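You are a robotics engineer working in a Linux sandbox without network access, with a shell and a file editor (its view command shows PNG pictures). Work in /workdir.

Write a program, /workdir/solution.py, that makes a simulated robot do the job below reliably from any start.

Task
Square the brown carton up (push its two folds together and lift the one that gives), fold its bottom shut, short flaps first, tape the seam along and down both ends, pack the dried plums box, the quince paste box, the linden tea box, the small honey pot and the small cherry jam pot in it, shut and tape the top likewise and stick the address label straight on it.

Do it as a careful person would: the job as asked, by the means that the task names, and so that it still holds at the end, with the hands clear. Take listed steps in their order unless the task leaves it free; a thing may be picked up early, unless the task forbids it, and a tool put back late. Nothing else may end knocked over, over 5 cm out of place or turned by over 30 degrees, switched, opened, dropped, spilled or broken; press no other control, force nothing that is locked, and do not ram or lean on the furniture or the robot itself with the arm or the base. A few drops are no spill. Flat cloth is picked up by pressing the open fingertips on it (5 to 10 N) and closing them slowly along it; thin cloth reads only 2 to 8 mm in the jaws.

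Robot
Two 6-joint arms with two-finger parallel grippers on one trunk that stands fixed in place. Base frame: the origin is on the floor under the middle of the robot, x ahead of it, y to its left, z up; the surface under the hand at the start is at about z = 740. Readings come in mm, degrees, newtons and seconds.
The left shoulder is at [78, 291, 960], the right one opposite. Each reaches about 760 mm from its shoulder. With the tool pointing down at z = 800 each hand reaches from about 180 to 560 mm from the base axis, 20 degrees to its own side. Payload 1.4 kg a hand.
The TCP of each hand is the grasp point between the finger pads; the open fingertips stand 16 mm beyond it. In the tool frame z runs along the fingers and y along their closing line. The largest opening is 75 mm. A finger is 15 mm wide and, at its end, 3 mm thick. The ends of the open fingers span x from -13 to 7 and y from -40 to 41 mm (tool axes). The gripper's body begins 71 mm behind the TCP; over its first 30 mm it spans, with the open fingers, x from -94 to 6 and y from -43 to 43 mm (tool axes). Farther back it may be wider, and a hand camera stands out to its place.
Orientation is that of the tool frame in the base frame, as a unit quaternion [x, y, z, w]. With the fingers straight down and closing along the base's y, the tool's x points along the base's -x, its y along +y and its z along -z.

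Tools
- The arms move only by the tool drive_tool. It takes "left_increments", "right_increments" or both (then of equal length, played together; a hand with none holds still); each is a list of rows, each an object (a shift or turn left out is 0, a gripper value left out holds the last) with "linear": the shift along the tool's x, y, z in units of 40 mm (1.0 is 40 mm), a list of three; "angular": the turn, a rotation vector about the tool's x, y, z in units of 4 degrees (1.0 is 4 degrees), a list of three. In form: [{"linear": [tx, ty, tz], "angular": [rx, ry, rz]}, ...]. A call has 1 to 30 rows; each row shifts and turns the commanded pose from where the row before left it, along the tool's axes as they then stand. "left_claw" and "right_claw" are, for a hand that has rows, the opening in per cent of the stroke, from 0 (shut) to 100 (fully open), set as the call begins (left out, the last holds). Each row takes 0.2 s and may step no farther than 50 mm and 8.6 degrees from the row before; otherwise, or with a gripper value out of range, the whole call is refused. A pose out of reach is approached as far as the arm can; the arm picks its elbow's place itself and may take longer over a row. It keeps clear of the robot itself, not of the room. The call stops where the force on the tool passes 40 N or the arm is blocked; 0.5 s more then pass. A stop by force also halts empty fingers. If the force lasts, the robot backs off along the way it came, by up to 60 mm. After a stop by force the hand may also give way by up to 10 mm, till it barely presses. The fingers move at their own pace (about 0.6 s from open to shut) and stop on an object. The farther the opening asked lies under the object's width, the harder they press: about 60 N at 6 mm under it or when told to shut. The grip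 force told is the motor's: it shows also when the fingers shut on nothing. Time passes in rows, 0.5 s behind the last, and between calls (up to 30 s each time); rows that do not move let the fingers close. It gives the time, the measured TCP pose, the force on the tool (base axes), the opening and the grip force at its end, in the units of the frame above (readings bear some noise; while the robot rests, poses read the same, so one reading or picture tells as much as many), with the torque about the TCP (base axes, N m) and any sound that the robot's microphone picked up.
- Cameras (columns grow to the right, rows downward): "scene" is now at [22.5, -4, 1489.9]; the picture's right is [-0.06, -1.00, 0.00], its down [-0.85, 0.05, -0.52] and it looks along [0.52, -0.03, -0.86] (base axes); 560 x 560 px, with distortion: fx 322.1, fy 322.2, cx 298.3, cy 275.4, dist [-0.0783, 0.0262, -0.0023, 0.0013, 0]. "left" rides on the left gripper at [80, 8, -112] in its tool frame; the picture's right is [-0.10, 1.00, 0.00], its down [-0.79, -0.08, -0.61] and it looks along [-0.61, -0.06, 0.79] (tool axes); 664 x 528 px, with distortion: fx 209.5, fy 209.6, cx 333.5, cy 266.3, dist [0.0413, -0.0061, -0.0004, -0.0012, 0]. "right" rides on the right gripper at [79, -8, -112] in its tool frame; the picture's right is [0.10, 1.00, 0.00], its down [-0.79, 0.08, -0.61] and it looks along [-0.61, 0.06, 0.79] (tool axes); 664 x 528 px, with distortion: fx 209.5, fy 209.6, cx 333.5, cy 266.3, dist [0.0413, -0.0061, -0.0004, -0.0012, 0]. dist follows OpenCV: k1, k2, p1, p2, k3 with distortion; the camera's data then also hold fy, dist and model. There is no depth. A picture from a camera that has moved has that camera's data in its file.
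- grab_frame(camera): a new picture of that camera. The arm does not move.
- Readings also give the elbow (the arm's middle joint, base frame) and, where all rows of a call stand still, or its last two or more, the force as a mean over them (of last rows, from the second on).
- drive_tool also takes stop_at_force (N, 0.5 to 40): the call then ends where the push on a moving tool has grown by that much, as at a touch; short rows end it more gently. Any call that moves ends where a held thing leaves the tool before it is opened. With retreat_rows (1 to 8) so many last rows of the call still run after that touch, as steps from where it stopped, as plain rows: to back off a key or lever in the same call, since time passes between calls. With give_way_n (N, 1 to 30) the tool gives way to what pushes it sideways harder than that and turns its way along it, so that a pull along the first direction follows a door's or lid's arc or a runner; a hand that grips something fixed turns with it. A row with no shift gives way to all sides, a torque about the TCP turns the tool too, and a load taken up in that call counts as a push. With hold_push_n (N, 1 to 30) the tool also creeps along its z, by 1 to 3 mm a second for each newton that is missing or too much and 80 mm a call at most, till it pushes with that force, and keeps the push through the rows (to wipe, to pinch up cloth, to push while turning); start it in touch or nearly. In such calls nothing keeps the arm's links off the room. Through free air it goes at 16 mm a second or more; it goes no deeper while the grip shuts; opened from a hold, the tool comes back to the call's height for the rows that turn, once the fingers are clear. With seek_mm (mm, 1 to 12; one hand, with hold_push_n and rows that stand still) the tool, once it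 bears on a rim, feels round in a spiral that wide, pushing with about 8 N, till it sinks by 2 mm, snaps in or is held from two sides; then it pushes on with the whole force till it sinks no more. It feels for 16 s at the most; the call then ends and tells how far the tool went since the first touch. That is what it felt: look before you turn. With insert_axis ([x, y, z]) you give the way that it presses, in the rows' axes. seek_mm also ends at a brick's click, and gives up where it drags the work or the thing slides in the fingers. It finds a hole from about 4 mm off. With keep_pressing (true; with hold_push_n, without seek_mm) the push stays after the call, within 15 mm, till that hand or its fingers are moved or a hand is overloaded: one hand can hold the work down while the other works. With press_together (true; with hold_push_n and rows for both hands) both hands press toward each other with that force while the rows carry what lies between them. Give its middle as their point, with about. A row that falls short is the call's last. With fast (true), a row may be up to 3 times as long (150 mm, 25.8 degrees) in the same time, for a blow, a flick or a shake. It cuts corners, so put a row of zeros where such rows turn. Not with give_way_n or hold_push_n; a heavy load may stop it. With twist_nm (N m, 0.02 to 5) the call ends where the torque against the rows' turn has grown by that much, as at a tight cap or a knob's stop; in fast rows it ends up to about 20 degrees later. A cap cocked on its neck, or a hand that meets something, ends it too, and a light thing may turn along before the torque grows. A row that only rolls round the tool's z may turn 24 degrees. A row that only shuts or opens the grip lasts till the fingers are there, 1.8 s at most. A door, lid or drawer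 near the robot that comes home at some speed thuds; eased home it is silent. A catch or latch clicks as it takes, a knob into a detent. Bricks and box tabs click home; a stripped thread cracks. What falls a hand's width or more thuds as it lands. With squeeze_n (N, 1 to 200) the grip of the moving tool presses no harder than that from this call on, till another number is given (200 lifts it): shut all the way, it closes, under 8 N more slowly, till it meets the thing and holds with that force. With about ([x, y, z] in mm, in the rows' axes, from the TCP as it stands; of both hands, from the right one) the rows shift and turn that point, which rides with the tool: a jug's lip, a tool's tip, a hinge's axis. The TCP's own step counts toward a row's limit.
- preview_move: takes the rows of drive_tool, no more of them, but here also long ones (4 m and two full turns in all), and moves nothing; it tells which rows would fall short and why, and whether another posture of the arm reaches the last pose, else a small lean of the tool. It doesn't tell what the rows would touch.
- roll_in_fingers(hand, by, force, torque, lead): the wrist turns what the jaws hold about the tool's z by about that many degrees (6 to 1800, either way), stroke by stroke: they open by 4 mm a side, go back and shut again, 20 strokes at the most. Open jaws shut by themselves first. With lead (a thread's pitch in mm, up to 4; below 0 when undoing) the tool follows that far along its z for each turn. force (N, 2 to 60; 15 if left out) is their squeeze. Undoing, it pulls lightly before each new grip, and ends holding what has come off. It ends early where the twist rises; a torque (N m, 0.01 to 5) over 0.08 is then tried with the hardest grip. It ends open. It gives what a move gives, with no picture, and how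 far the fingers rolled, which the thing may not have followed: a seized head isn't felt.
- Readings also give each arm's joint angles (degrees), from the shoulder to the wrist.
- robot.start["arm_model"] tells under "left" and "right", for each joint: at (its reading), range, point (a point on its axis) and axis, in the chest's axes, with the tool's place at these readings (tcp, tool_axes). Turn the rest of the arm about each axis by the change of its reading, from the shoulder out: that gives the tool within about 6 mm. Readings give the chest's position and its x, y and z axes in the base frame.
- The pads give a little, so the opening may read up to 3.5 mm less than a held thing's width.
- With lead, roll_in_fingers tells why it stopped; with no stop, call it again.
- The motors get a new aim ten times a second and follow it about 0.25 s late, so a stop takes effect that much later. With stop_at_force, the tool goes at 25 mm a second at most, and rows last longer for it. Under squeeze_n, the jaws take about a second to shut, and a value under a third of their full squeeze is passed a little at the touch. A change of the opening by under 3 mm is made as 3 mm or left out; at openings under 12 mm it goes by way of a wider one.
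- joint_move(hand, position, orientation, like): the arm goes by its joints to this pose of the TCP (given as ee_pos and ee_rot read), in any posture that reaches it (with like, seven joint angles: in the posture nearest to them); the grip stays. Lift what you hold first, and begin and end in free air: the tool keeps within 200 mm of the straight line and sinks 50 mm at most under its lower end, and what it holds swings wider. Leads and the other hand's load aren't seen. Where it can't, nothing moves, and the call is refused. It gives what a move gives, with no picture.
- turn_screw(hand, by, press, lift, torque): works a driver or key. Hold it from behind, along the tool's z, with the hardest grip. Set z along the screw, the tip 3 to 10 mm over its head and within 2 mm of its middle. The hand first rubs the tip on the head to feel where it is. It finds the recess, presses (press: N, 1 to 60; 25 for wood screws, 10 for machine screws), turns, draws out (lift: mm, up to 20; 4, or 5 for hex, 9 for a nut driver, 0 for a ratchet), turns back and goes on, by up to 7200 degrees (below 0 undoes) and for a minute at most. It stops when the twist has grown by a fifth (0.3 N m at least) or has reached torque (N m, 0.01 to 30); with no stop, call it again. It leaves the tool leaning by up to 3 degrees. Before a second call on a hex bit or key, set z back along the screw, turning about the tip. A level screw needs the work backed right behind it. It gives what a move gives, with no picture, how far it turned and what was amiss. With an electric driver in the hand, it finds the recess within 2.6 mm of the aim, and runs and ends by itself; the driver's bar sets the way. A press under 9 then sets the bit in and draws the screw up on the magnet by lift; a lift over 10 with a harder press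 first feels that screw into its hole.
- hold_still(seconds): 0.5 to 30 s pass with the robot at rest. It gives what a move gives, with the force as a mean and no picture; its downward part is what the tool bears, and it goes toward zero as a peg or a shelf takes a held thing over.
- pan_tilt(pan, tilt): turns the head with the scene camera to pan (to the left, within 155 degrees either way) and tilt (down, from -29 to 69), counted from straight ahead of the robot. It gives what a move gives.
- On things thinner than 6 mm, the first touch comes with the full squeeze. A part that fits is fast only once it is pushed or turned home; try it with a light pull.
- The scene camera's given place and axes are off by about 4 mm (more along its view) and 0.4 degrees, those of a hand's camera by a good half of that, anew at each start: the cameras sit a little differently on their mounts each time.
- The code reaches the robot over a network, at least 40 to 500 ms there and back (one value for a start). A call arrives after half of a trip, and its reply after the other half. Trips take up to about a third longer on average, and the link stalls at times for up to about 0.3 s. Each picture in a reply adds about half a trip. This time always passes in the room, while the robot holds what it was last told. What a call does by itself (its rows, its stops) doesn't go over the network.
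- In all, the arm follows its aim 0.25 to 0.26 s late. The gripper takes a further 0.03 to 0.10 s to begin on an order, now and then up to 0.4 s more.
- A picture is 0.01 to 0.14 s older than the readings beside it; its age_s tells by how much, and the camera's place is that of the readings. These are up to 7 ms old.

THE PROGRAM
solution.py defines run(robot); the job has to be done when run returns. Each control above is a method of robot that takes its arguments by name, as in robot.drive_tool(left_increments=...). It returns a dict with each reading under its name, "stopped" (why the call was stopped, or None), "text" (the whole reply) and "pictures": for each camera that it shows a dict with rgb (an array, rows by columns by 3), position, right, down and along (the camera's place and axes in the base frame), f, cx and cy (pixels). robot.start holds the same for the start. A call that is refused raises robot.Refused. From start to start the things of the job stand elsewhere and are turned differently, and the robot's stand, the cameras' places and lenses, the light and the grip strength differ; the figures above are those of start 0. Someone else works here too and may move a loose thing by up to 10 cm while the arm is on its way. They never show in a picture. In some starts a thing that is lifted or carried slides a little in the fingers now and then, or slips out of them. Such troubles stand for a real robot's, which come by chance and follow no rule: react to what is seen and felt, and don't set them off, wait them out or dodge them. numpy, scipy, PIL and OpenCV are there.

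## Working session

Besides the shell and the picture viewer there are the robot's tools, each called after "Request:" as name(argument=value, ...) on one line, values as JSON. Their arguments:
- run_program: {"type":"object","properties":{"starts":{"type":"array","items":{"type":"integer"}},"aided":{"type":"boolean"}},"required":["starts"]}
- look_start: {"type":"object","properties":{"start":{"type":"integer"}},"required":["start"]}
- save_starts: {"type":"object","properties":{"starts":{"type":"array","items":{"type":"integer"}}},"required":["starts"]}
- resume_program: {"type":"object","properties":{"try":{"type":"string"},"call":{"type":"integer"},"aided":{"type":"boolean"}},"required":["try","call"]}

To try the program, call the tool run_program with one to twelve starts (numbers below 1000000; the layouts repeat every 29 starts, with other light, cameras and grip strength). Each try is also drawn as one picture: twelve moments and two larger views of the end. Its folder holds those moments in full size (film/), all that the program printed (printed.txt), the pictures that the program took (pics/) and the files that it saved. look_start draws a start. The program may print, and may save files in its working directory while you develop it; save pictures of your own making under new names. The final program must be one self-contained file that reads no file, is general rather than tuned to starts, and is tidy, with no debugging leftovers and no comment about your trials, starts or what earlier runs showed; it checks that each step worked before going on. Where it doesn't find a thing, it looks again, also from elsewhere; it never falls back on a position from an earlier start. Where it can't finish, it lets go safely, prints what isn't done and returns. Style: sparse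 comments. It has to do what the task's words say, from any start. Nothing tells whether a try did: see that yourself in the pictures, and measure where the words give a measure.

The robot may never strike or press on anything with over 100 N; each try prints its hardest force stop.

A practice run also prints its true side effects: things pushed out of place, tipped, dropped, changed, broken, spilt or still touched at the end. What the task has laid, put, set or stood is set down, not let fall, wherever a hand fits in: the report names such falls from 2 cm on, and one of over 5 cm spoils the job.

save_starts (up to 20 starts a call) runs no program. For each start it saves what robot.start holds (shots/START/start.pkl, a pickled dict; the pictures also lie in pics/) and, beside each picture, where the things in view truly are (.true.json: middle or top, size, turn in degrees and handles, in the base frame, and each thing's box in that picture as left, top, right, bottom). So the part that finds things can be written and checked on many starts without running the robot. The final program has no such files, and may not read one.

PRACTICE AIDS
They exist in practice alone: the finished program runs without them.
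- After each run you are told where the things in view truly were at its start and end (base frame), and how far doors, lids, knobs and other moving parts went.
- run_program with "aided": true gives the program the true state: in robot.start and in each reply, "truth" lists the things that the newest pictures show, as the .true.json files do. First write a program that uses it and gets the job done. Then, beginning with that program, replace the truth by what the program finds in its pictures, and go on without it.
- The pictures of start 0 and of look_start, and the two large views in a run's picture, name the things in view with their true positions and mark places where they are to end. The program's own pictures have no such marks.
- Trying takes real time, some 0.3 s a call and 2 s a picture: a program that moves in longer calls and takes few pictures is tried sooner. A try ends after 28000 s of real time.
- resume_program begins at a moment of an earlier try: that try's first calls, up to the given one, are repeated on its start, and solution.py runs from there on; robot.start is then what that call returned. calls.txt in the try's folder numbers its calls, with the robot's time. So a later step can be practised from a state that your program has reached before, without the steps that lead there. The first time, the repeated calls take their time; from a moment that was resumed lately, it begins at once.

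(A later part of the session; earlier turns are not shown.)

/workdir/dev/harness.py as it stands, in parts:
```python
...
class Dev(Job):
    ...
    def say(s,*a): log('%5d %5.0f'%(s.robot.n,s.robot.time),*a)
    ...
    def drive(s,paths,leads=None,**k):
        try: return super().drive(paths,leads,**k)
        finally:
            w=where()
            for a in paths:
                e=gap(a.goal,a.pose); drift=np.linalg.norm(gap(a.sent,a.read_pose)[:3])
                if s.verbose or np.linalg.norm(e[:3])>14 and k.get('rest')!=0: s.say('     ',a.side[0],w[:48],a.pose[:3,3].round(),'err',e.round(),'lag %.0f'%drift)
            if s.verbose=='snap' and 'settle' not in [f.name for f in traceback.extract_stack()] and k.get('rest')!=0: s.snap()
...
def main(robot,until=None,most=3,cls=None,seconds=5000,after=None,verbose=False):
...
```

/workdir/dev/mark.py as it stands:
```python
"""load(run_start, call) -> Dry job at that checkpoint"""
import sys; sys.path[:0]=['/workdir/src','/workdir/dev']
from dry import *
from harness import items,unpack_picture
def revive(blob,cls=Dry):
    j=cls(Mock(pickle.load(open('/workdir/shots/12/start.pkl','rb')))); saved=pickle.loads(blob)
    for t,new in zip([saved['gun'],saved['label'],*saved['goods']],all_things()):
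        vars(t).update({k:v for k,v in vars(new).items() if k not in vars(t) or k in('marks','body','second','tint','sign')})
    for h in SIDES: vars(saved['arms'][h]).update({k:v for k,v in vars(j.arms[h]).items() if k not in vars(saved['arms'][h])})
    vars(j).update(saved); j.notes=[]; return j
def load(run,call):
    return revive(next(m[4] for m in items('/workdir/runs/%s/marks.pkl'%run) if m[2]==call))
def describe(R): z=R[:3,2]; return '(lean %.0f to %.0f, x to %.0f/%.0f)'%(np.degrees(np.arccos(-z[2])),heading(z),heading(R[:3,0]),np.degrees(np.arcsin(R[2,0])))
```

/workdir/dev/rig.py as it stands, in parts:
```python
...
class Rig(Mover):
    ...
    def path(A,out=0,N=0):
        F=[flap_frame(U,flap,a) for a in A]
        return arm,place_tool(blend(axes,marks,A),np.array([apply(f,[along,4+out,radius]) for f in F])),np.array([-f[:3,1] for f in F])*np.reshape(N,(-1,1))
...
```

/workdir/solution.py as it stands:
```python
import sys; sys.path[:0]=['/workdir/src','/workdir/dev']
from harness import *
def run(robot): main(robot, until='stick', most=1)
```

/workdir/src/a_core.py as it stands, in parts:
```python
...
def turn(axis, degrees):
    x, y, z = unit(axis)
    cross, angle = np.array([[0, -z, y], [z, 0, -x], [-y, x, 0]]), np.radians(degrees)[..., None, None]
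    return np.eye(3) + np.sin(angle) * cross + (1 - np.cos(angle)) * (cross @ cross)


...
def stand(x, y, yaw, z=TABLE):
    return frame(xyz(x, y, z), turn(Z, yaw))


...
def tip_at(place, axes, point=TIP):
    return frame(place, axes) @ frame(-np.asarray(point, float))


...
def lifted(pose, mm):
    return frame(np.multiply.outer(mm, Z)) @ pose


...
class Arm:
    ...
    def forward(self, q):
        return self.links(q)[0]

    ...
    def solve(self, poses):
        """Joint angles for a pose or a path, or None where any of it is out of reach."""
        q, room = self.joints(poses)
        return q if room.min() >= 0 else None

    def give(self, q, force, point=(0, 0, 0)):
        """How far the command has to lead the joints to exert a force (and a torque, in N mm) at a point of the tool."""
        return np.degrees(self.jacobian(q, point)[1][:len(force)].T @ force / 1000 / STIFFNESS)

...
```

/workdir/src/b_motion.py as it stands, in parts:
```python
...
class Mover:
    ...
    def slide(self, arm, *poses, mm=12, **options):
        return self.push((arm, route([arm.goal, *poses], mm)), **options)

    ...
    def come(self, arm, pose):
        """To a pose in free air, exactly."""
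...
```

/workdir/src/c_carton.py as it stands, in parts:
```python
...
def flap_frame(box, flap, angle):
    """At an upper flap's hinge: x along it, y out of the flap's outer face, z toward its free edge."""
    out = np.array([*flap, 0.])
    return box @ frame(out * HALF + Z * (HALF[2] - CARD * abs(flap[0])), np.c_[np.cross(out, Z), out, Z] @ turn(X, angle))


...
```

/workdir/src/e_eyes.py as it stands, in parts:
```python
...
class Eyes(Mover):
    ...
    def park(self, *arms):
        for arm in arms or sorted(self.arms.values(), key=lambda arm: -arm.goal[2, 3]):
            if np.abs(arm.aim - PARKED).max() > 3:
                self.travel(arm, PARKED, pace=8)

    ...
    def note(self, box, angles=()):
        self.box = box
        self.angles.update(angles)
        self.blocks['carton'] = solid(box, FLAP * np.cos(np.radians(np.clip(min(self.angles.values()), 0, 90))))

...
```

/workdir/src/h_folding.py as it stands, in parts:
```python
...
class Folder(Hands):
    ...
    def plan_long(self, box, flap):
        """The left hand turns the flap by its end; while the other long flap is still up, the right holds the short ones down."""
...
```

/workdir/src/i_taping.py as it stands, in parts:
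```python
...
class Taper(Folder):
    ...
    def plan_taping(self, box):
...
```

```bash
cd /workdir; cat src/e_eyes.py; ls runs/080_start12 runs/080_start12/pics; tail -32 runs/080_start12/calls.txt | cut -c1-200
```

```text
from d_view import *


# ---------------------------------------------------------------- the things

def drum(x, y, radius, low, high):
    return [block(frame([x, y, (low + high) / 2], turn(Z, yaw)), [1.96 * radius, .53 * radius, high - low]) for yaw in range(0, 180, 30)]


class Thing:
    """Something that stands on the table. It is known by marks, blocks of one colour, and maybe by spots of another colour."""

    def __init__(self, name, tint, marks, body, yaws, second=None, weight=.8, middle=(0, 0, 20)):
        self.name, self.tint, self.marks, self.body, self.yaws, self.second = name, tint, marks, body, yaws, second
        self.size, self.weight, self.middle, self.round = body[0][1] * 2, weight, np.array(middle, float), len(yaws) == 1
        self.sign = second[0] if tint == 'any' else tint
        self.pose = self.doubted = self.set_aside = None


def packet(name, tint, length, width, height):
    body = [cuboid([-length / 2, -width / 2, 0], [length / 2, width / 2, height])]
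    ring = [[x * (length / 2 - 1), y * (width / 2 - 1), height / 2] for x, y in itertools.product(np.linspace(-1, 1, 5), repeat=2) if max(abs(x), abs(y)) == 1]
    return Thing(name, 'any', body, body, range(0, 180, 10), (tint, ring))


def pot(name, lid):
    ring = level(np.arange(0, 360, 20)) * 24 + Z * 40
    return Thing(name, 'white', drum(0, 0, 19, 42.5, 43.5), [cuboid([-25, -25, 0], [25, 25, 43])], [0], (lid, ring))


def all_things():
    """The goods come in the order of packing."""
    around = range(0, 360, 8)
    return (Thing('tape gun', 'red', [cuboid([-88, -10, 14.5], [40, 9, 43.5]), *drum(100, 26, 36.5, 53, 54)],
                  [cuboid([-88, -12, 14], [50, 12, 44]), cuboid([50, -24, 0], [150, 76, 56]), cuboid([150, -45, 0], [219, 5, 58])], around,
                  weight=4.5, middle=(76, 14, 34)),
            Thing('address label', 'white', [cuboid([-57, -38, 74.8], [57, 38, 75.2])],
                  [cuboid([-40, -60, 0], [86, 60, 75]), cuboid([-57, -38, 70], [0, 38, 75])], around,
                  ('slate', grid([45, 65, 75], [-50, -44, 44, 50], 73).reshape(-1, 3))),
            packet('dried plums box', 'purple', 85, 52, 36), packet('linden tea box', 'green', 75, 50, 40),
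            pot('honey pot', 'yellow'), pot('cherry jam pot', 'red'), packet('quince paste box', 'yellow', 75, 48, 28))


LEAFLET = [block(frame(axes=turn(Y, 28)) @ frame([1, 0, 149]), [2, 420, 298])]
LOOK_UP = unit([0, -.37, 1])      # the middle of what the fingers leave clear of a hand camera's picture
ATTITUDES = np.concatenate([turn(level(way), lean) @ DOWN @ turn(Z, np.arange(0, 360, 15))
                            for lean in range(0, 85, 12) for way in np.arange(0, 360, 360 / max(1, round(lean / 2.6)))])
PARKED = np.array([-60., -10, 85, 78, 90, 0])


# ---------------------------------------------------------------- looking

def diverse(postures, start, count):
    """Some of the postures that differ most, in an order that is short to go through."""
    scaled, picked = postures / [20, 20, 25, 25, 20, 50], []
    for _ in range(min(count, len(postures))):
        picked.append(np.linalg.norm(scaled[:, None] - scaled[picked], axis=-1).min(1).argmax() if picked else
                      np.abs(scaled - scaled.mean(0)).sum(1).argmin())
    while picked:
        start = postures[picked.pop(np.abs(postures[picked] - start).max(1).argmin())]
        yield start


class Eyes(Mover):
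    def __init__(self, robot):
        super().__init__(robot)
        self.greens, self.head, self.head_error, self.table, self.leaflet = {}, None, np.zeros(6), None, None
        self.scene = None, None
        self.gun, self.label, *self.goods = all_things()
        self.base, self.opening, self.box, self.sealed = None, 2, None, False
        self.angles, self.seen = dict.fromkeys(FLAPS, 0.), dict.fromkeys(FLAPS, 0.)

    def look(self, camera='scene'):
        if camera != 'scene':
            self.wait(.5)
        elif self.scene[0] is self.reply:
            return self.scene[1]
        picture = self.robot.grab_frame(camera=camera)['pictures'][camera]
        balls = [arm.balls(arm.q)[0] for arm in self.arms.values() if arm.side != camera]
        if camera == 'scene':
            pose = nudge(camera_pose(picture), self.head_error)
        else:
            arm = self.arms[camera]
            pose, hand = arm.pose @ arm.lens, np.vstack([hand_balls(arm.width), arm.load])
            hand = hand[np.linalg.norm(hand[:, :3] - arm.lens[:3, 3], axis=1) > 70]
            balls.append(np.c_[apply(arm.pose, hand[:, :3]), hand[:, 3]])
        view = View(picture, pose, np.vstack(balls), self.greens.get(camera))
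        self.greens[camera] = view.green
        if camera == 'scene':
            self.scene = self.reply, view
        return view

    def seek(self, name, finder, hands=True):
        """Hands pictures to the finder until it finds something: with the head turned this way and that, then from the hands."""
        for pan, tilt in (0, 56), (14, 52), (-14, 60):
            if (pan, tilt) != self.head:
                self.take(self.robot.pan_tilt(pan=pan, tilt=tilt))
                self.head = pan, tilt
            found = finder(self.look())
            if found is not None:
                return found
        for y in (400, -400, 150, -150) if hands else ():
            arm = self.left if y > 0 else self.right
            for q in diverse(self.outlooks(arm, [self.table[0][0, 3] - 120, y, TABLE], 330, 450), arm.aim, 2):
                self.travel(arm, q)
                found = finder(self.look(arm.side))
                if found is not None:
                    return found
        raise Trouble('%s is not in view' % name)

    def park(self, *arms):
        for arm in arms or sorted(self.arms.values(), key=lambda arm: -arm.goal[2, 3]):
            if np.abs(arm.aim - PARKED).max() > 3:
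                self.travel(arm, PARKED, pace=8)

    def outlooks(self, arm, target, near=260, far=400, scatter=(30, 50, 0)):
        """Joint angles from which the hand's camera has a clear look at a place."""
        axes = ATTITUDES[ATTITUDES[:, 2, 2] < -.5]
        axes = axes[self.dice.integers(len(axes), size=3000)]
        sight = axes @ arm.lens[:3, :3] @ LOOK_UP
        eyes = target + self.dice.normal(size=(3000, 3)) * scatter - sight * self.dice.uniform(near, far, (3000, 1))
        q, reach = arm.joints(tip_at(eyes, axes, arm.lens[:3, 3]))
        q = q[(reach > 8) & (sight[:, 2] < -.65)][:500]
        return q[self.room(arm, q, 35) > 0] if len(q) else q

    def find_flat(self, view):
        found = []
        for _, middle, _ in patches(view, 'card', 50000, TABLE + 8, self.tabletop(view)):
            _, *guess = search(view, FLAT_FOOT, 'card', middle, 100, 12.5, range(0, 180, 4))
            for yaw in 0, 180:
                values, share = fit([view], lambda v: moved(stand(*v), FLAT), np.add(guess, [0, 0, yaw]), [30, 30, 10], 'card', (8, 5, 3, 2))
                slots = apply(stand(*values), grid([-110, -95, -80, -65, 65, 80, 95, 110], 35 + np.arange(-9, 10), 12))
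                light = np.nanmean(view.at(view.colour, slots)[..., 2], 0)
                found.append((share + np.median(light) - light[5:-5].min(), stand(*values)))
        score, pose = max(found, key=lambda f: f[0], default=(0, None))
        return pose if score > .6 else None

    def tabletop(self, view, margin=0):
        return view.cover([(self.table[0], self.table[1] + [margin, margin, 0])])

    def find_table(self, view):
        spots = grid(np.arange(100, 1200, 5), np.arange(-900, 900, 5), TABLE)
        top = (view.at(view.tint('table') * view.clear, spots, 0) > .5).astype(np.uint8)
        top = cv2.morphologyEx(top, cv2.MORPH_OPEN, np.ones((13, 13)))
        parts = ndimage.label(top)[0]
        points = spots[(np.bincount(parts.ravel())[parts] > 1500) & (top > 0)][:, :2]
        if len(points) < 8000:
            return None
        middle, size, yaw = cv2.minAreaRect(points.astype(np.float32))
        size = size if abs(wrap(yaw, 180)) < 45 else size[::-1]
        self.table = block(stand(*middle, wrap(yaw, 90)), [*size, 1])
        self.blocks['table'] = [block(self.table[0] @ frame(-Z * 50), [*size, 100])]
        return True

    def find_leaflet(self, view):
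        lower = [(LEAFLET[0][0] @ frame([0, 0, -99]), np.array([1, 210, 50]))]
        middle = apply(self.table[0], [80, 0, 0])[:2]
        _, *guess = max(search(view, lower, 'white', middle + [0, y], 140, 14, range(-24, 25, 4), 'table') for y in (-140, 140))
        values, share = fit([view], lambda v: moved(stand(*v), LEAFLET), guess, [10, 10, 3], 'white', (4, 3, 2))
        if share < .25:
            return None
        self.leaflet = stand(*values)
        self.blocks['leaflet'] = moved(self.leaflet, [(LEAFLET[0][0] @ frame([30, 0, 0]), LEAFLET[0][1] + [30, 0, 0])])
        return True

    def match(self, view, thing, middle, spread):
        """How well the thing matches the view at the best pose near a place, and that pose."""
        def second(pose):
            return view.at(view.tint(thing.second[0]), apply(pose, thing.second[1]), 0).mean() if thing.second else 1

        score, *guess = search(view, thing.marks, thing.tint, middle, spread, max(3, spread / 5), thing.yaws)
        values, share = fit([view], lambda v: moved(stand(*v), thing.marks), guess, [6, 6, 6], thing.tint, (4, 3, 2), step=5)
        pose = max((stand(*values) @ frame(axes=turn(Z, yaw)) for yaw in (0, 180)), key=second)
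        score = search(view, thing.marks, thing.tint, pose[:2, 3], 0, 1, [spot(pose)[2]])[0]
        return (score + share) / 2 * min(1, second(pose) * 4), pose

    def find(self, view, thing):
        """The thing's pose, near its last place or anywhere on the table."""
        if thing.pose is not None:
            score, pose = self.match(view, thing, thing.pose[:2, 3], 15)
            if score > .55:
                return pose
        taken = [b for name, blocks in self.blocks.items() if name not in (thing.name, 'table', 'leaflet', 'things') for b in blocks]
        region = self.tabletop(view, 20) * (1 - view.cover(moved(self.leaflet, LEAFLET)))
        area = thing.marks[0][1][:2].prod() * 4 * (3 if thing.round else 1)
        height = TABLE + thing.marks[0][0][2, 3] + thing.marks[0][1][2] / 2
        tries = [self.match(view, thing, middle, 90 if thing is self.gun else 20)
                 for size, middle, _ in patches(view, thing.sign, area * .3, height, region)[:9] if size < area * 5]
        tries = [(score, pose) for score, pose in tries if all(box_distance(np.r_[apply(pose, thing.middle), 0], *b) > 0 for b in taken)]
        score, pose = max(tries, key=lambda t: t[0], default=(0, None))
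        return pose if score > .45 else None

    def place(self, thing, pose):
        thing.pose = pose
        self.blocks[thing.name] = [] if pose is None else moved(pose, thing.body)

    def see(self, *things):
        """Brings the places of things up to date, from one picture where it can."""
        self.park()
        view = self.look()
        for thing in things:
            pose = self.find(view, thing)
            self.place(thing, self.seek('the ' + thing.name, lambda other: self.find(other, thing)) if pose is None else pose)

    def confirm(self, arm, thing):
        """A last look with the hand that is about to take the thing."""
        score, pose = self.match(self.look(arm.side), thing, thing.pose[:2, 3], 12)
        step = spot(pose) - spot(thing.pose)
        step[2] = 0 if thing.round else wrap(step[2], 180)
        if score > .45 and abs(step[2]) < 12:
            self.place(thing, stand(*(spot(thing.pose) + step)))
        elif thing.doubted is None or np.linalg.norm(thing.doubted - thing.pose[:2, 3]) > 10:
            thing.doubted = thing.pose[:2, 3]
            raise Trouble('the %s is not where it was' % thing.name)

    def locate(self, model, guesses, spread, tint='card'):
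        """The values of a model of the carton, x, y and yaw first, that fit the picture best; the first guess is the likeliest."""
        def refine(view, values):
            for inner, reaches in (False, (12, 8, 5)), (True, (5, 3, 2)):
                values, share = fit([view], model, values, spread, tint, reaches, inner=inner, worth=80)
            return misses(view, model(values), tint), share, values

        def finder(view):
            fits = []
            for guess in np.array(guesses, float):
                found = refine(view, guess)
                if found[1] < .75:
                    shape = moved(inverse(stand(*guess[:3])), model(guess))
                    _, *place = search(view, shape, tint, guess[:2], 132, 12, guess[2] + np.arange(-42, 43, 7))
                    found = max(found, refine(view, np.r_[place, guess[3:]]), key=lambda f: f[1])
                if found[1] > .55:
                    fits.append((found[0] + 6 * bool(fits), found[2]))
            return min(fits, key=lambda f: f[0], default=(0, None))[1]

        self.park()
        return self.seek('the carton', finder, hands=False)

    def see_tube(self):
        """The lying carton: where its lower wall is, and how far it is open."""
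        guesses = [[*spot(self.base), angle] for angle in sorted({self.opening, 3, 25, 50, 90}, key=lambda a: abs(a - self.opening))]
        *place, self.opening = self.locate(lambda v: tube(stand(*v[:3]), v[3]), guesses, [20, 20, 8, 12])
        self.base = stand(*place)
        if self.opening < 8:
            self.base, self.opening = self.seek('the flat carton', self.find_flat) @ LOWER_WALL, 2
        self.blocks['carton'] = tube(self.base, self.opening)

    def see_box(self):
        """The standing carton and its flaps; one that was to be folded may have stayed as it was."""
        def model(values):
            box = stand(*values[:3], height)
            box[:3, 1] += box[:3, 0] * np.radians(values[3])
            if self.sealed:
                return solid(box)
            return panels(box, dict(zip(FLAPS, values[4:]))) + [block(box @ frame(-Z * 49), [226, 156, 6])] * int(height < ON_FLAPS)

        height, changed = self.box[2, 3], [flap for flap in FLAPS if abs(self.angles[flap] - self.seen[flap]) > 20]
        options = itertools.product(*[(self.angles[flap], self.seen[flap])[:1 + (flap in changed and not self.sealed)] for flap in FLAPS])
        values = self.locate(model, [[*spot(self.box), 0, *angles] for angles in options], [20, 20, 8, 1.5, 10, 10, 10, 10])
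        self.note(stand(*values[:3], height), dict(zip(FLAPS, values[4:])))
        self.seen = dict(self.angles)

    def note(self, box, angles=()):
        self.box = box
        self.angles.update(angles)
        self.blocks['carton'] = solid(box, FLAP * np.cos(np.radians(np.clip(min(self.angles.values()), 0, 90))))

    def calibrate(self, views, readings, flat):
        """Fits the arms' and cameras' errors to views of the flat carton: the scene camera's, then each hand's at its joint readings."""
        arms = list(self.arms.values())
        lenses, head = [arm.lens for arm in arms], views[0].pose

        def cameras(values):
            self.head_error, poses = values[3:9], [nudge(head, values[3:9])]
            for arm, lens, (offset, mount, base) in zip(arms, lenses, values[9:].reshape(2, 3, 6)):
                arm.offset, arm.lens = offset, lens @ nudge(np.eye(4), mount)
                place, astray = arm.nominal([[5, 20, 100, 60, 90, 5] + offset * k for k in (0, 1)])[:, :3, 3]
                arm.base = nudge(frame(place), base) @ frame(-astray)
                poses += list(arm.forward(readings[arm] + arm.slack(readings[arm])) @ arm.lens)
            return poses

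        spread = np.r_[20, 20, 5, 4, 4, 5, .4, .4, .4, np.tile([.5, .8, .6, 3.5, 2, 4, 2.5, 2.5, 3, .25, .25, .25, 3, 3, 3, .25, .8, .3], 2)]
        values, share = fit(views, lambda v: moved(stand(*v[:3]), FLAT), np.r_[spot(flat), np.zeros(42)], spread, 'card',
                            (45, 30, 20, 12, 8, 5, 4, 3), cameras, worth=25, step=12)
        cameras(values if share > .6 else values * 0)
        for arm in arms:
            arm.aim = arm.q
        return stand(*values[:3]) if share > .6 else None

    def survey(self):
        """Finds the table and calibrates on the flat carton."""
        self.blocks['things'] = [cuboid([150, -700, TABLE], [900, 700, TABLE + 80])]
        self.blocks['leaflet'] = [block(frame([560, 0, TABLE], turn(Y, 35)) @ frame([50, 0, 170]), [100, 900, 340])]
        self.park()
        self.seek('the table', lambda view: self.find_table(view) and self.find_leaflet(view), hands=False)
        for _ in range(3):
            flat, views, readings = self.seek('the flat carton', self.find_flat, hands=False), [], {}
            for arm in self.arms.values():
                for q in diverse(self.outlooks(arm, flat[:3, 3]), arm.aim, 9):
                    self.travel(arm, q, pace=8)
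                    views.append(self.look(arm.side))
                    readings.setdefault(arm, []).append(arm.read_q)
                self.park(arm)
            views.insert(0, self.look())
            again = self.find_flat(views[0])
            if again is not None and np.abs(gap(flat, again)).max() < 5:
                flat = self.calibrate(views, {arm: np.array(q) for arm, q in readings.items()}, again)
                if flat is not None:
                    self.base = flat @ LOWER_WALL
                    self.blocks['carton'] = tube(self.base, self.opening)
                    self.see(self.gun, self.label, *sorted(self.goods, key=lambda thing: thing.round))
                    del self.blocks['things']
                    return True
        raise Trouble('the cameras do not agree on the flat carton')
runs/080_start12:
calls.txt
cases.pkl
film
film.png
log.txt
marks.pkl
pics
printed.txt
solution.py

runs/080_start12/pics:
325_scene.json
325_scene.png
347_scene.json
347_scene.png
349_scene.json
349_scene.png
373_scene.json
373_scene.png
375_scene.json
375_scene.png
412_scene.json
412_scene.png
414_scene.json
414_scene.png
437_scene.json
437_scene.png
453_left.json
453_left.png
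454_right.json
454_right.png
455_scene.json
455_scene.png
465_scene.json
465_scene.png
478_left.json
478_left.png
479_right.json
479_right.png
480_scene.json
480_scene.png
397 744.2 s drive_tool
398 745.5 s drive_tool
399 746.8 s hold_still
400 751.3 s drive_tool
401 751.7 s grab_frame
402 752.2 s grab_frame
403 752.8 s grab_frame
404 754.4 s drive_tool
405 755.6 s drive_tool
406 757.9 s drive_tool
407 759.4 s drive_tool
408 760.9 s drive_tool
409 761.3 s preview_move
410 766.2 s drive_tool
411 767.3 s joint_move
412 768.7 s hold_still
413 769.1 s grab_frame
414 771.1 s drive_tool
415 772.5 s hold_still
416 772.9 s preview_move
417 778.8 s drive_tool
418 780.3 s drive_tool
419 781.6 s drive_tool
420 784.2 s drive_tool
421 785.5 s drive_tool
422 786.8 s drive_tool
423 788.0 s drive_tool
424 789.4 s hold_still
425 793.0 s drive_tool
426 793.3 s grab_frame
427 793.8 s grab_frame
428 794.3 s grab_frame
```

```bash
cd /workdir; cat dev/mont.py dev/spy.py; python3 dev/mont.py runs/080_start12/pics/453_left.png runs/080_start12/pics/455_scene.png runs/080_start12/pics/478_left.png runs/080_start12/pics/480_scene.png
```

```text
import sys
from PIL import Image, ImageDraw
def mont(files,out,cols=3,crop=None,scale=1.0):
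    ims=[Image.open(f).convert('RGB') for f in files]
    if crop: ims=[i.crop(crop) for i in ims]
    if scale!=1: ims=[i.resize((int(i.width*scale),int(i.height*scale)),Image.LANCZOS) for i in ims]
    w=max(i.width for i in ims);h=max(i.height for i in ims);cols=min(cols,len(ims))
    W=Image.new('RGB',(w*cols,h*((len(ims)+cols-1)//cols)))
    for k,(i,f) in enumerate(zip(ims,files)):
        ImageDraw.Draw(i).text((3,3),f.split('/')[-1][:-4],fill=(255,255,0))
        W.paste(i,((k%cols)*w,(k//cols)*h))
    W.save(out)
if __name__=='__main__':
    import argparse
    a=argparse.ArgumentParser();a.add_argument('f',nargs='+');a.add_argument('-c',type=int,default=3);a.add_argument('-s',type=float,default=1);a.add_argument('-b');a.add_argument('-o',default='/workdir/dev/m.png')
    a=a.parse_args();mont(a.f,a.o,a.c,tuple(map(int,a.b.split(','))) if a.b else None,a.s)
"""dev harness: logging, truth, shots, checkpoints and resume"""
import sys,pickle,glob,traceback,time,os; sys.path[:0]=['/workdir/src','/workdir/dev']
import numpy as np,cv2
np.set_printoptions(precision=1,suppress=True,linewidth=190)
LOG=None
def log(*a):
    global LOG
    LOG=LOG or open('log.txt','w'); print(*a,file=LOG,flush=True)
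class Spy:
    def __init__(s,robot): s.real=robot; s.start=robot.start; s.Refused=robot.Refused; s.n=0; s.truth={}; s.last=robot.start; s.time=robot.start['time']; s.see(robot.start)
    def see(s,r): s.truth.update({t['name']:t for t in r.get('truth') or []})
    def __getattr__(s,name):
        def call(**k):
            r=getattr(s.real,name)(**k); s.n+=1; s.last=r; s.time=r.get('time',s.time)
            if name not in('preview_move','grab_frame'):
                extra=[l for l in r['text'].split('\n') if l and not l.startswith(('left_','right_','time','chest','head','left joints','right joints','stops so far'))]
                extra=[l for l in extra if 'rip' not in l or 'snap' in l]
                if extra: log('   TEXT',s.n,*[e[:150] for e in extra])
            return r
        return call
def pack_picture(p): return dict(p,rgb=cv2.imencode('.png',np.asarray(p['rgb']))[1])
def unpack_picture(p): return dict(p,rgb=cv2.imdecode(p['rgb'],1))
```

View /workdir/dev/m.png

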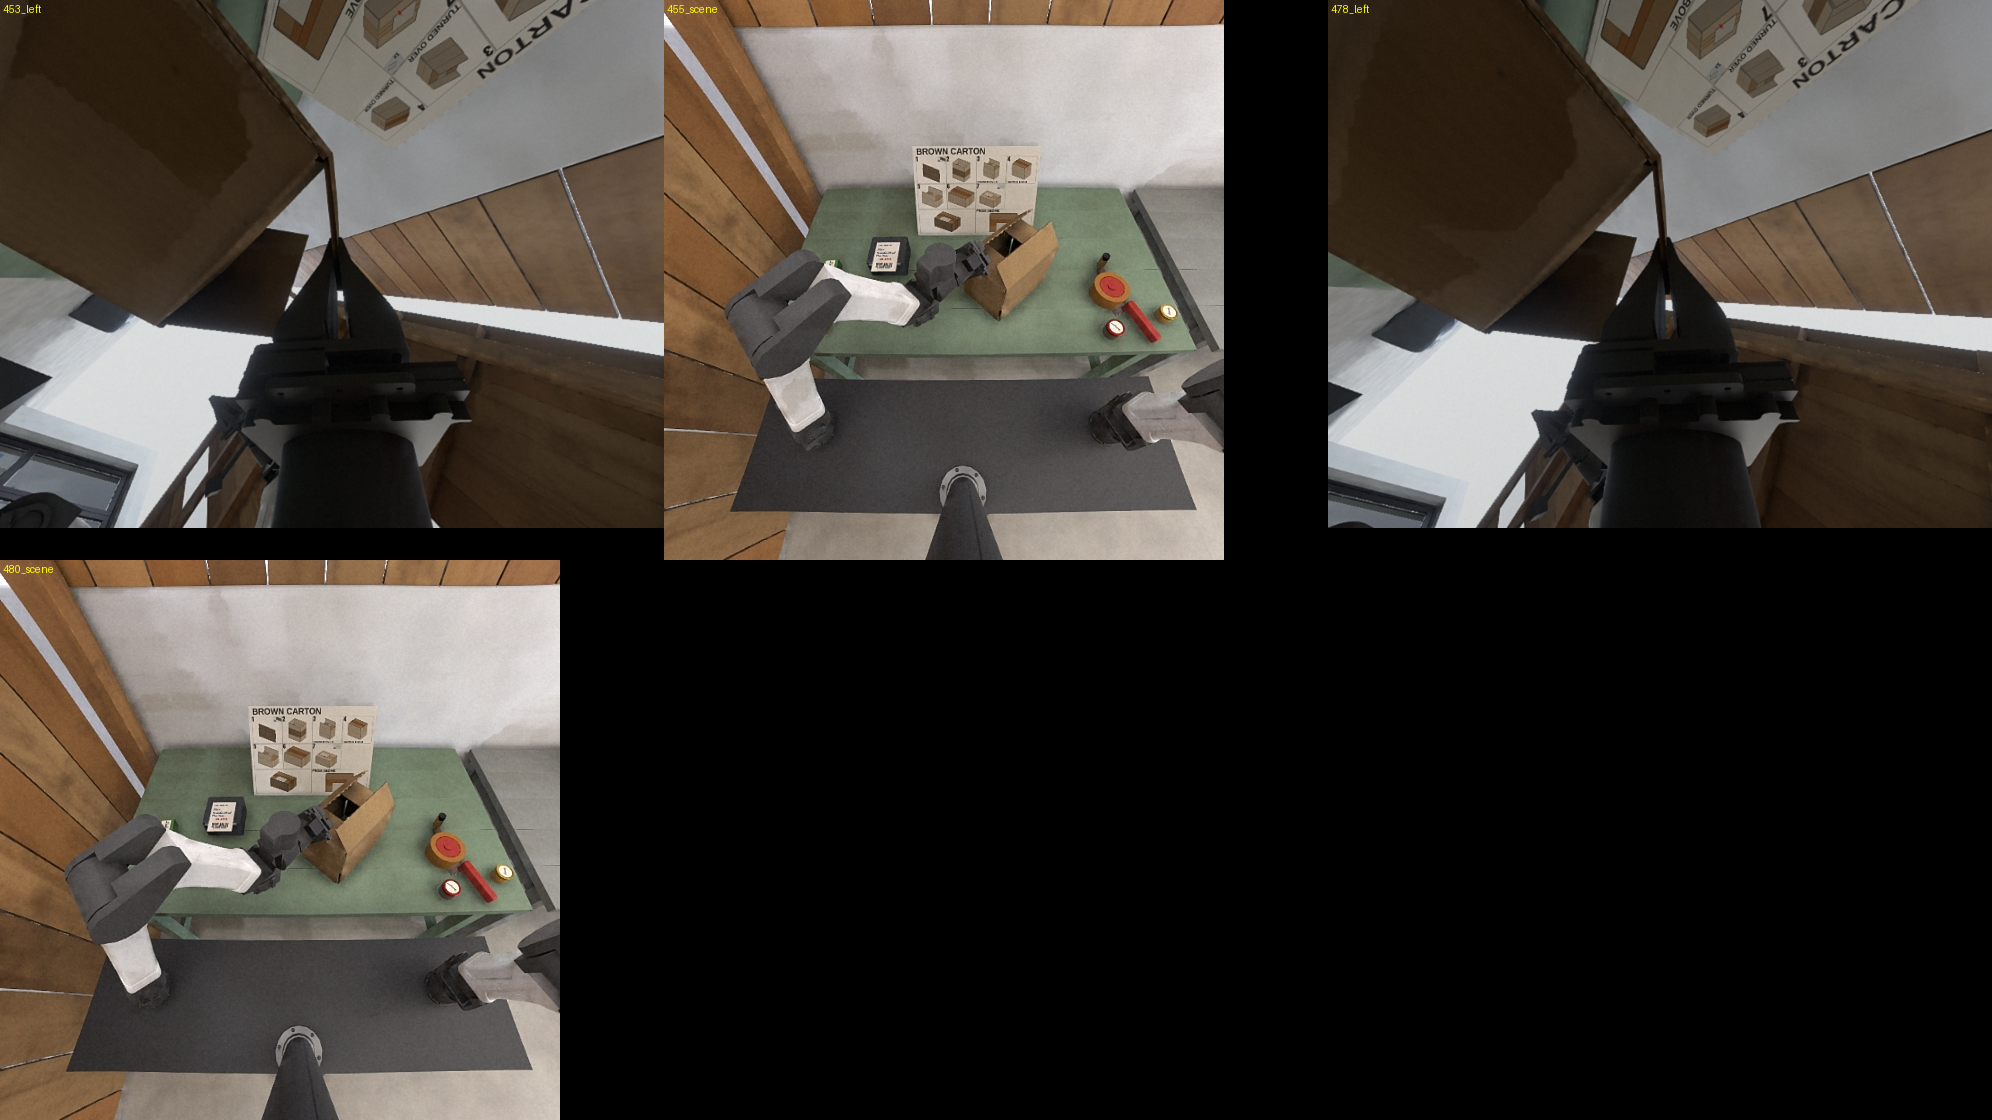

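```bash
cd /workdir; export OMP_NUM_THREADS=1 OPENBLAS_NUM_THREADS=1; cat > /tmp/a.py <<'E'
import sys; sys.path[:0]=['/workdir/src','/workdir/dev']
from mark import *
np.set_printoptions(precision=1)
for call,box,ang,flap in (412,(485,-140.5,137.2),[89,87,35,18],(0,-1)),(325,(392.3,-68.9,99),[75,76,-3,3],(0,1)):
  j=load('080_start12',call); j.note(stand(*box,ON_FLAPS),dict(zip(FLAPS,ang)))
  room,grip,bar=j.plan_long(j.box,flap); a=j.left
  for an in (0,36,76):
    f=flap_frame(j.box,flap,an); p=f@grip; q=a.solve(p); F=-Z*8; T=np.cross(f[:3,3]-p[:3,3],F)+f[:3,0]*250
    l=a.give(q,np.r_[F,T]); s=q+l+np.sign(l)*(DEADBAND+.15*np.abs(l))
    print(an,describe(p),q,l,gap(p,a.forward(s)))
E
python3 /tmp/a.py; grep -h -B3 -A3 blocked runs/07[78]*/log.txt | cut -c1-170 | head -40
```

```text
0 (lean 80 to -43, x to 137/-80) [ 36.1  16.6 126.2 -42.1  83.4  -0.8] [ 0.   3.4  3.  14.7  0.4 -1.4] [ -51.8   43.  -128.9   17.6   19.7    0.2]
36 (lean 82 to -37, x to 64/-53) [ 48.2  20.5 128.6 -50.2 101.2 -34.4] [ 0.   3.4  2.9 14.7 -0.5  0.9] [ -45.8   42.5 -127.9   18.2   18.8   -0.8]
76 (lean 88 to -33, x to 57/-14) [ 56.   37.1 129.  -72.8 112.9 -74.6] [ 0.   3.3  2.4 13.7 -0.4  2.3] [ -27.7   32.7 -117.    17.6   15.7   -0.5]
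0 (lean 80 to -81, x to 99/-80) [ 31.2  -6.2 149.5 -37.7  41.1 -11.2] [ 0.   2.4  2.6 11.9  2.   1.4] [-38.3  28.3 -83.2  12.1  19.9   3.3]
36 (lean 82 to -87, x to 172/-53) [ 22.3  11.3 137.8 -40.3  26.5  20.2] [ 0.   2.2  2.   7.5  3.4 -0.9] [-17.8  12.4 -58.6   8.   12.2   3.7]
76 (lean 88 to -91, x to 179/-14) [ 18.2  35.1 131.1 -67.9  17.6  69. ] [ 0.   2.1  1.3  4.8  1.6 -2.3] [ -9.5   2.6 -41.    4.3   7.7   2.1]
  376   716   box [413.8 -58.8 100.5] [86, 84, 34, -1] expected [413.9 -58.9 100.5] [86, 84, 33, 0]
  376   716    truth  tube 90 [371.7 -56.2 932.3] x [ -8.4  98.6 -14.3] z [-87.6  -0.4  48.3]
  376   716   carry [413.8 -58.8 100.5] [ 490. -135.  132.]
   TEXT 387 stopped in row 2 (left hand): the arm was blocked (hand on something outside); the commanded pose is now the measured one
  387   736 TROUBLE Trouble('stopped in row 2 (left hand): the arm was blocked (hand on something outside); the commanded pose is now the measured one') drive:71<settle:1
  387   736 END GAVE UP at fold the other long flap of the bottom
```

```bash
cd /workdir; export OMP_NUM_THREADS=1 OPENBLAS_NUM_THREADS=1; cat > /tmp/a.py <<'E'
import sys; sys.path[:0]=['/workdir/src','/workdir/dev']
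from mark import *
np.set_printoptions(precision=1)
j=load('080_start12',412); j.note(stand(485,-140.5,137.2,ON_FLAPS),dict(zip(FLAPS,[89,87,35,38])))
room,t,roof,rest=j.plan_taping(j.box); a=j.left; print(room,t)
for p,F in (roof,20),(rest,12):
    q=a.solve(p); l=a.give(q,-Z*F); s=q+l+np.sign(l)*(DEADBAND+.15*np.abs(l))
    print(describe(p),q,l,gap(p,a.forward(q+l)),gap(p,a.forward(s)))
E
python3 /tmp/a.py; grep -l blocked runs/*/log.txt runs/*/printed.txt; grep -h -B2 blocked runs/04[6-9]*/log.txt | cut -c1-220 | head -20
```

```text
13.59886848764505 (np.float64(-5.0), np.float64(-62.0))
(lean 44 to -43, x to 137/-44) [47.  33.2 83.2 20.3 92.6  3.3] [ 0.1  7.5  5.5 15.5 -0.6 -0. ] [ -71.4   74.8 -114.2   20.5   19.7   -0.1] [ -93.2   92.9 -135.3   25.    24.6   -1.2]
(lean 60 to -98, x to 169/-6) [24.2 58.8 50.7 45.1 33.6 23.4] [ 0.   4.3  2.4  2.1  9.1 -2.6] [ -4.7  19.  -72.7  11.1   2.5   1.9] [-13.1  25.5 -96.1  14.4   4.1   1.5]
runs/049_start12/log.txt
runs/056_start12/log.txt
runs/078_start12/log.txt
runs/080_start12/log.txt
  z 0 gap [ 6.5  2.5 60.8] [0.2, 1.7, -7.6] None []
[821.0, 844.0, 755.0]
  z -290 gap [ -34.3    0.3 -114.7] [-0.5, -0.9, 0.5] stopped in row 21 (right hand): the arm was blocked; the commanded pose is now the measured one ['stopped in row 21 (right hand): the arm was blocked; the commanded p
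```

```bash
cd /workdir; grep -B4 -A2 blocked runs/056_start12/log.txt | cut -c1-250; grep -n -A14 "def roof" dev/rig.py | cut -c1-220; grep -i -A1 roof runs/071*/log.txt | cut -c1-250
```

```text
11 [-97.   0.  58.] [ 98.5   0.  -17.4] [-17.4   0.  -98.5]
left grip 36.0
left grip 2.6
#1 t=315 BOX a=88.4 [ 458.5 -111.9  867.3] x [ 71. -71.   0.] z [  -0.   -1. -100.] res 0.7 lb=81 rb=83
   TEXT stopped in row 18 (left hand): the arm was blocked; the commanded pose is now the measured one
#2 t=321 BOX a=88.7 [ 461.2 -116.7  866.9] x [ 72. -70.   0.] z [   0.   -0. -100.] res 0.6 bb=37 lb=84 rb=87
#3 t=327 BOX a=88.7 [ 460.7 -115.2  866.3] x [ 71. -70.  -0.] z [  -0.    0. -100.] res 0.6 bb=76 bt=2 lb=88 rb=89
158:def roof(U,along,h,lean=30,flip=1):
159-    return U@tip(frame([along,0,HALF[2]+2+h],turn(Y,lean)@pointing(-Z,Y*flip)),TIP)
160-def seam(d):
161-    """roller axis (s,h) and inward normal at distance d along the tape's way; d=0 at the first edge's start of rounding"""
162-    a,t,r=HALF[0]+1.8,HALF[2]+1.8,12; q=r*np.pi/2
163-    if d<0: ang,p=0,(-a,t+d)
164-    elif d<q: ang,p=d/r,(-a,t)
165-    elif d<q+2*a: ang,p=np.pi/2,(d-q-a,t)
166-    elif d<2*q+2*a: ang,p=(d-2*a)/r,(a,t)
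167-    else: ang,p=np.pi,(a,t-(d-2*q-2*a))
168-    n=np.array([np.cos(ang),0,-np.sin(ang)]); return np.array([p[0],0,p[1]])-r*n,n
169-def roll(b,U,D,th,N,out=0,pull=0,**k):
170-    R=b.right; hold=b.mem['hold']; D,th,N,out=np.broadcast_arrays(np.atleast_1d(D),th,N,out); Ts,Ws=[],[]
171-    for d,t,f,o in zip(D,th,N,out):
172-        p,n=seam(d); p=p-o*n; T=gunat(U,p[0],p[2],t)@hold; F=U[:3,:3]@(n*f+np.cross(n,Y)*pull)
```

```bash
cd /workdir; grep -n -A12 "def shut" dev/rig.py | cut -c1-260; sed -n 1,40p runs/071*/log.txt | cut -c1-200; grep -n "roof\|shut" runs/071*/solution.py | cut -c1-200
```

```text
244:def shut(b,U):
245-    L=b.left; b.grip(L,75); r=lambda h:roof(U,60,h,28,-1)
246-    b.travel(L,r(80),margin=8); b.settle(L)
247-    H=np.arange(75,-1,-5); b.push((L,[r(h) for h in H],np.outer(np.interp(H,[0,45,55],[20,6,0]),-Z))); L.busy=True
248-    return uframe(b.box())
249-def pivots(b,U,p,lifts):
250-    o=[]
251-    for a in (b.left,b.right):
252-        s=SIGN[a.side]; pt=apply(U,[s*113.5,*p]); slab=block(U@frame([0,0,30]),[227,300,300])
253-        axes,sc=plan_stroke(b,a,[(pt+Z*h,[slab]) for h in lifts]); (print if b.dry else log)(a.side,sc,describe(axes[0]),describe(axes[-1]))
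254-        o.append((a,pt,axes[0],-s*U[:3,0]))
255-    def go(H,out,N,**k):
256-        H,out,N=np.broadcast_arrays(np.atleast_1d(H),out,N)
resumed /workdir/runs/070_start12/state.pkl
#0 t=1190 BOX a=87.4 [ 469.7 -109.4  792. ] x [ 79. -61.  -0.] z [  0.   0. 100.] res 0.4 bt=40 lt=83 rt=88
8 [-97.   0.  58.] [ 98.5   0.  -17.4] [-17.4   0.  -98.5]
left grip 35.7
left grip 2.6
#1 t=1202 BOX a=87.4 [ 494.6 -141.4  792. ] x [ 83. -55.   0.] z [  0.   0. 100.] res 0.5 bt=40 lt=83 rt=88
#2 t=1207 BOX a=89.5 [ 501.  -144.7  792.1] x [ 84. -54.   0.] z [ -0.   0. 100.] res 0.4 bt=35 ft=36 lt=86 rb=90 rt=86
#3 t=1212 BOX a=89.5 [ 501.  -144.7  792.1] x [ 84. -54.   0.] z [ -0.   0. 100.] res 0.4 bt=35 ft=78 lt=89 rb=90 rt=89
left grip 35.4
#4 t=1223 BOX a=89.5 [ 462.4 -122.9  792. ] x [ 73. -68.  -0.] z [  0.   0. 100.] res 0.5 bt=35 ft=41 lt=86 rt=86
TWO 12
left grip 74.5
#5 t=1243 BOX a=89.5 [ 462.4 -122.9  792. ] x [ 73. -68.  -0.] z [  0.   0. 100.] res 0.5 bt=90 ft=89 lt=90 rt=90
right grip 60.3
WARN line 10 right red tape gun -33
right grip 22.0
felt -1.8233496988431057 -4.270138391765042
-48/4.0:(-122,5.2)
-39/4.0:(-123,8.4) -29/4.0:(-122,15.5)*RIP -20/4.0:(-122,28.9)*RIP -10/4.0:(-122,40.7)
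-10/0.0:(-126,44.7)
2/0.0:(-126,56.0) 15/0.0:(-120,71.6) 27/0.0:(-107,67.0)
27/0.0:(-107,66.4) 27/0.0:(-108,66.2) 27/1.0:(-108,65.9) 27/2.5:(-107,65.4) 27/4.0:(-108,65.2)
47/6.0:(-90,64.6)*RIP 67/6.0:(-67,64.3)*RIP 87/6.0:(-46,63.9)*RIP 107/6.0:(-24,63.8)*RIP 122/6.0:(-9,63.7)*RIP
#6 t=1334 BOX a=89.5 [ 462.5 -123.   792. ] x [ 73. -68.  -0.] z [  0.  -0. 100.] res 0.5 bt=90 ft=90 lt=90 rt=90
left grip 0.0
140/6.0:(16,63.5)*RIP 159/6.0:(29,63.6)*RIP 178/6.0:(48,63.9)*RIP 198/6.0:(66,64.2)*RIP 217/6.0:(81,64.7)*RIP 237/6.0:(102,65.7)*RIP
237/1.0:(101,67.0)
#7 t=1358 BOX a=89.4 [ 462.4 -123.   792. ] x [ 73. -68.  -0.] z [  0.  -0. 100.] res 0.5 bt=90 ft=90 lt=90 rt=90
dh 3.7374061430064813
steady 35 [ 10.  -52.   52.5] (lean 60 to -98, x to 161)
#8 t=1376 BOX a=89.4 [ 462.4 -123.   792. ] x [ 73. -68.  -0.] z [  0.  -0. 100.] res 0.5 bt=90 ft=90 lt=90 rt=90
237/0.0:(102,69.3)
251/0.0:(126,59.8) 265/0.0:(133,50.9) 280/0.0:(129,36.6)
280/0.0:(130,37.4) 280/0.0:(129,37.7) 280/1.0:(119,37.7) 280/2.5:(118,37.9) 280/4.0:(118,38.0)*RIP
286/4.0:(117,35.5) 292/4.0:(118,31.2) 298/4.0:(118,20.4) 304/4.0:(118,15.9) 310/4.0:(118,8.7)
#9 t=1400 BOX a=89.5 [ 462.5 -123.   792. ] x [ 73. -68.  -0.] z [  0.   0. 100.] res 0.5 bt=90 ft=90 lt=90 rt=90
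310/2.0:(119,6.4) 310/0.0:(122,4.8)
310/0.0:(138,7.3) 310/0.0:(155,6.9)
#10 t=1416 BOX a=89.4 [ 462.4 -123.   792. ] x [ 73. -68.  -0.] z [  0.  -0. 100.] res 0.5 bt=90 ft=90 lt=90 rt=90
   TEXT heard: snap
10:    U=shut(b,U); b.wait(.5); pickgun(b,G,BACK); tape(b,U); putgun(b,G); home(b); b.box(); b.wait(.5)
```

```bash
cd /workdir; cat > solution.py <<'E'
import sys; sys.path[:0]=['/workdir/src','/workdir/dev']
from harness import *
def exp(j):
    a=j.left; j.grip(a,0)
    for axes,kind in (turn(Z,-20)@turn(Y,-55)@DOWN,'j4'),(turn(Z,-20)@turn(Y,-28)@DOWN,'f'),(turn(Z,-20)@turn(Y,-50)@DOWN,'f'):
        p=tip_at([440,190,TABLE],axes); j.come(a,lifted(p,30)); j.slide(a,p); q=a.aim
        for k in range(4,40):
            lead=np.array([0,k*.2,k*.2,k,0,0.]) if kind=='j4' else a.give(q,-Z*k*1.5)
            try: j.drive({a:[q]},{a:[lead]},rest=1); s=None; before=(a.sent_q-a.read_q,gap(a.read_pose,a.sent),j.reply['left_ft_force'])
            except Trouble as t: s=t
            if s: j.say(kind,k,s,*before); break
        j.slide(a,lifted(a.goal,40)); j.park()
def run(robot): main(robot, until='fold the other', most=1, after=exp)
E
```

```text
(no output)
```

Request:
resume_program(try="080_start12", call=362, aided=true)

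```text
start 12: the program ran to its end; ended at 692 s after 6 calls; force stops 1, the hardest at 40 N; side effects: none; picture: runs/081_start12/film.png
truly, at the start (base frame, mm): brown carton middle [440.0, 25.0, 742.0], turned -90.0 degrees; dried plums box middle [327.0, 244.0, 758.0], turned 77.0 degrees; brown carton inside top [395.0, 25.0, 818.0], turned -90.0 degrees; quince paste box middle [357.0, 420.0, 754.0], turned -6.0 degrees; linden tea box middle [530.0, 435.0, 760.0], turned -176.0 degrees; small honey pot middle [483.0, -488.0, 761.0], turned 83.0 degrees; small cherry jam pot middle [563.0, -473.0, 761.0], turned 130.0 degrees; address label middle [550.0, 240.0, 815.0], turned -90.0 degrees; red tape gun middle [456.0, -341.0, 769.0], turned 2.0 degrees; brown carton left bottom flap middle [355.0, 60.0, 748.0], turned to 0.0 degrees (shut 90.0, open 0.0); brown carton front bottom flap middle [351.0, 25.0, 742.0], turned to 0.0 degrees (shut 90.0, open 0.0); brown carton left wall middle [440.0, 60.0, 748.0], turned to 2.0 degrees (shut 90.0, open 0.0); brown carton right bottom flap middle [355.0, -160.0, 744.0], turned to -0.0 degrees (shut 90.0, open 0.0); brown carton left top flap middle [525.0, 60.0, 748.0], turned to 0.0 degrees (shut 90.0, open 0.0); brown carton back bottom flap middle [351.0, -125.0, 751.0], turned to 0.0 degrees (shut 90.0, open 0.0); label feeder middle [576.0, 240.0, 777.0], turned -90.0 degrees
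truly, at the end (base frame, mm): brown carton middle [318.0, -79.0, 866.0], turned -81.0 degrees; dried plums box middle [444.0, 350.0, 758.0], turned 30.0 degrees; quince paste box middle [357.0, 420.0, 754.0], turned -6.0 degrees; linden tea box middle [530.0, 435.0, 760.0], turned -176.0 degrees; small honey pot middle [365.0, -619.0, 761.0], turned -8.0 degrees; small cherry jam pot middle [318.0, -439.0, 761.0], turned 40.0 degrees; address label middle [550.0, 240.0, 815.0], turned -90.0 degrees; label feeder middle [576.0, 240.0, 777.0], turned -90.0 degrees; brown carton left wall middle [377.0, 42.0, 866.0], turned to 89.2 degrees (shut 90.0, open 0.0); brown carton left bottom flap middle [382.0, 4.0, 915.0], turned to 86.6 degrees (shut 90.0, open 0.0); brown carton back wall middle [470.0, -58.0, 866.0], turned to 90.8 degrees (shut 90.0, open 0.0); brown carton front top flap middle [317.0, -79.0, 778.0], turned to -0.5 degrees (shut 90.0, open 0.0); brown carton back bottom flap middle [469.0, -58.0, 955.0], turned to 0.8 degrees (shut 90.0, open 0.0); brown carton front bottom flap middle [341.0, -76.0, 947.0], turned to 38.7 degrees (shut 90.0, open 0.0); brown carton right bottom flap middle [405.0, -142.0, 917.0], turned to 84.9 degrees (shut 90.0, open 0.0); red tape gun middle [416.0, -484.0, 769.0], turned 21.0 degrees
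truly, parts that move: brown carton left bottom flap turns from 90 (shut) to 0 (open) degrees: 0 at the start, 0 to 140.7 on the way, 86.6 at the end; brown carton front bottom flap turns from 90 (shut) to 0 (open) degrees: 0 at the start, -2.6 to 77.3 on the way, 38.7 at the end; brown carton left wall turns from 90 (shut) to 0 (open) degrees: 2 at the start, 2 to 89.2 on the way, 89.2 at the end; brown carton right bottom flap turns from 90 (shut) to 0 (open) degrees: -0 at the start, -0 to 139.6 on the way, 84.9 at the end; brown carton left top flap turns from 90 (shut) to 0 (open) degrees: 0 at the start, 0 to 0.9 on the way, 0.8 at the end; brown carton back bottom flap turns from 90 (shut) to 0 (open) degrees: 0 at the start, -13.7 to 8.3 on the way, 0.8 at the end; brown carton right top flap turns from 90 (shut) to 0 (open) degrees: -0 at the start, -0 to -0 on the way, -0 at the end; brown carton back wall turns from 90 (shut) to 0 (open) degrees: 88.7 at the start, 88.7 to 93 on the way, 90.8 at the end
FAILED fold the other long flap of the bottom: stopped in row 4 (left hand): the force on the tool passed its limit at 40 N (the readings are from after the stop); the commanded pose is now the measured one; troubles 0; sim 692 s, real 10 s
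```

```bash
cd /workdir; sed -i 's/turn(Y,-55)/turn(Y,-42)/; s/turn(Y,-50)/turn(Y,-42)/; s/\[440,190,TABLE\]/[420,150,TABLE]/' solution.py
```

```text
(no output)
```

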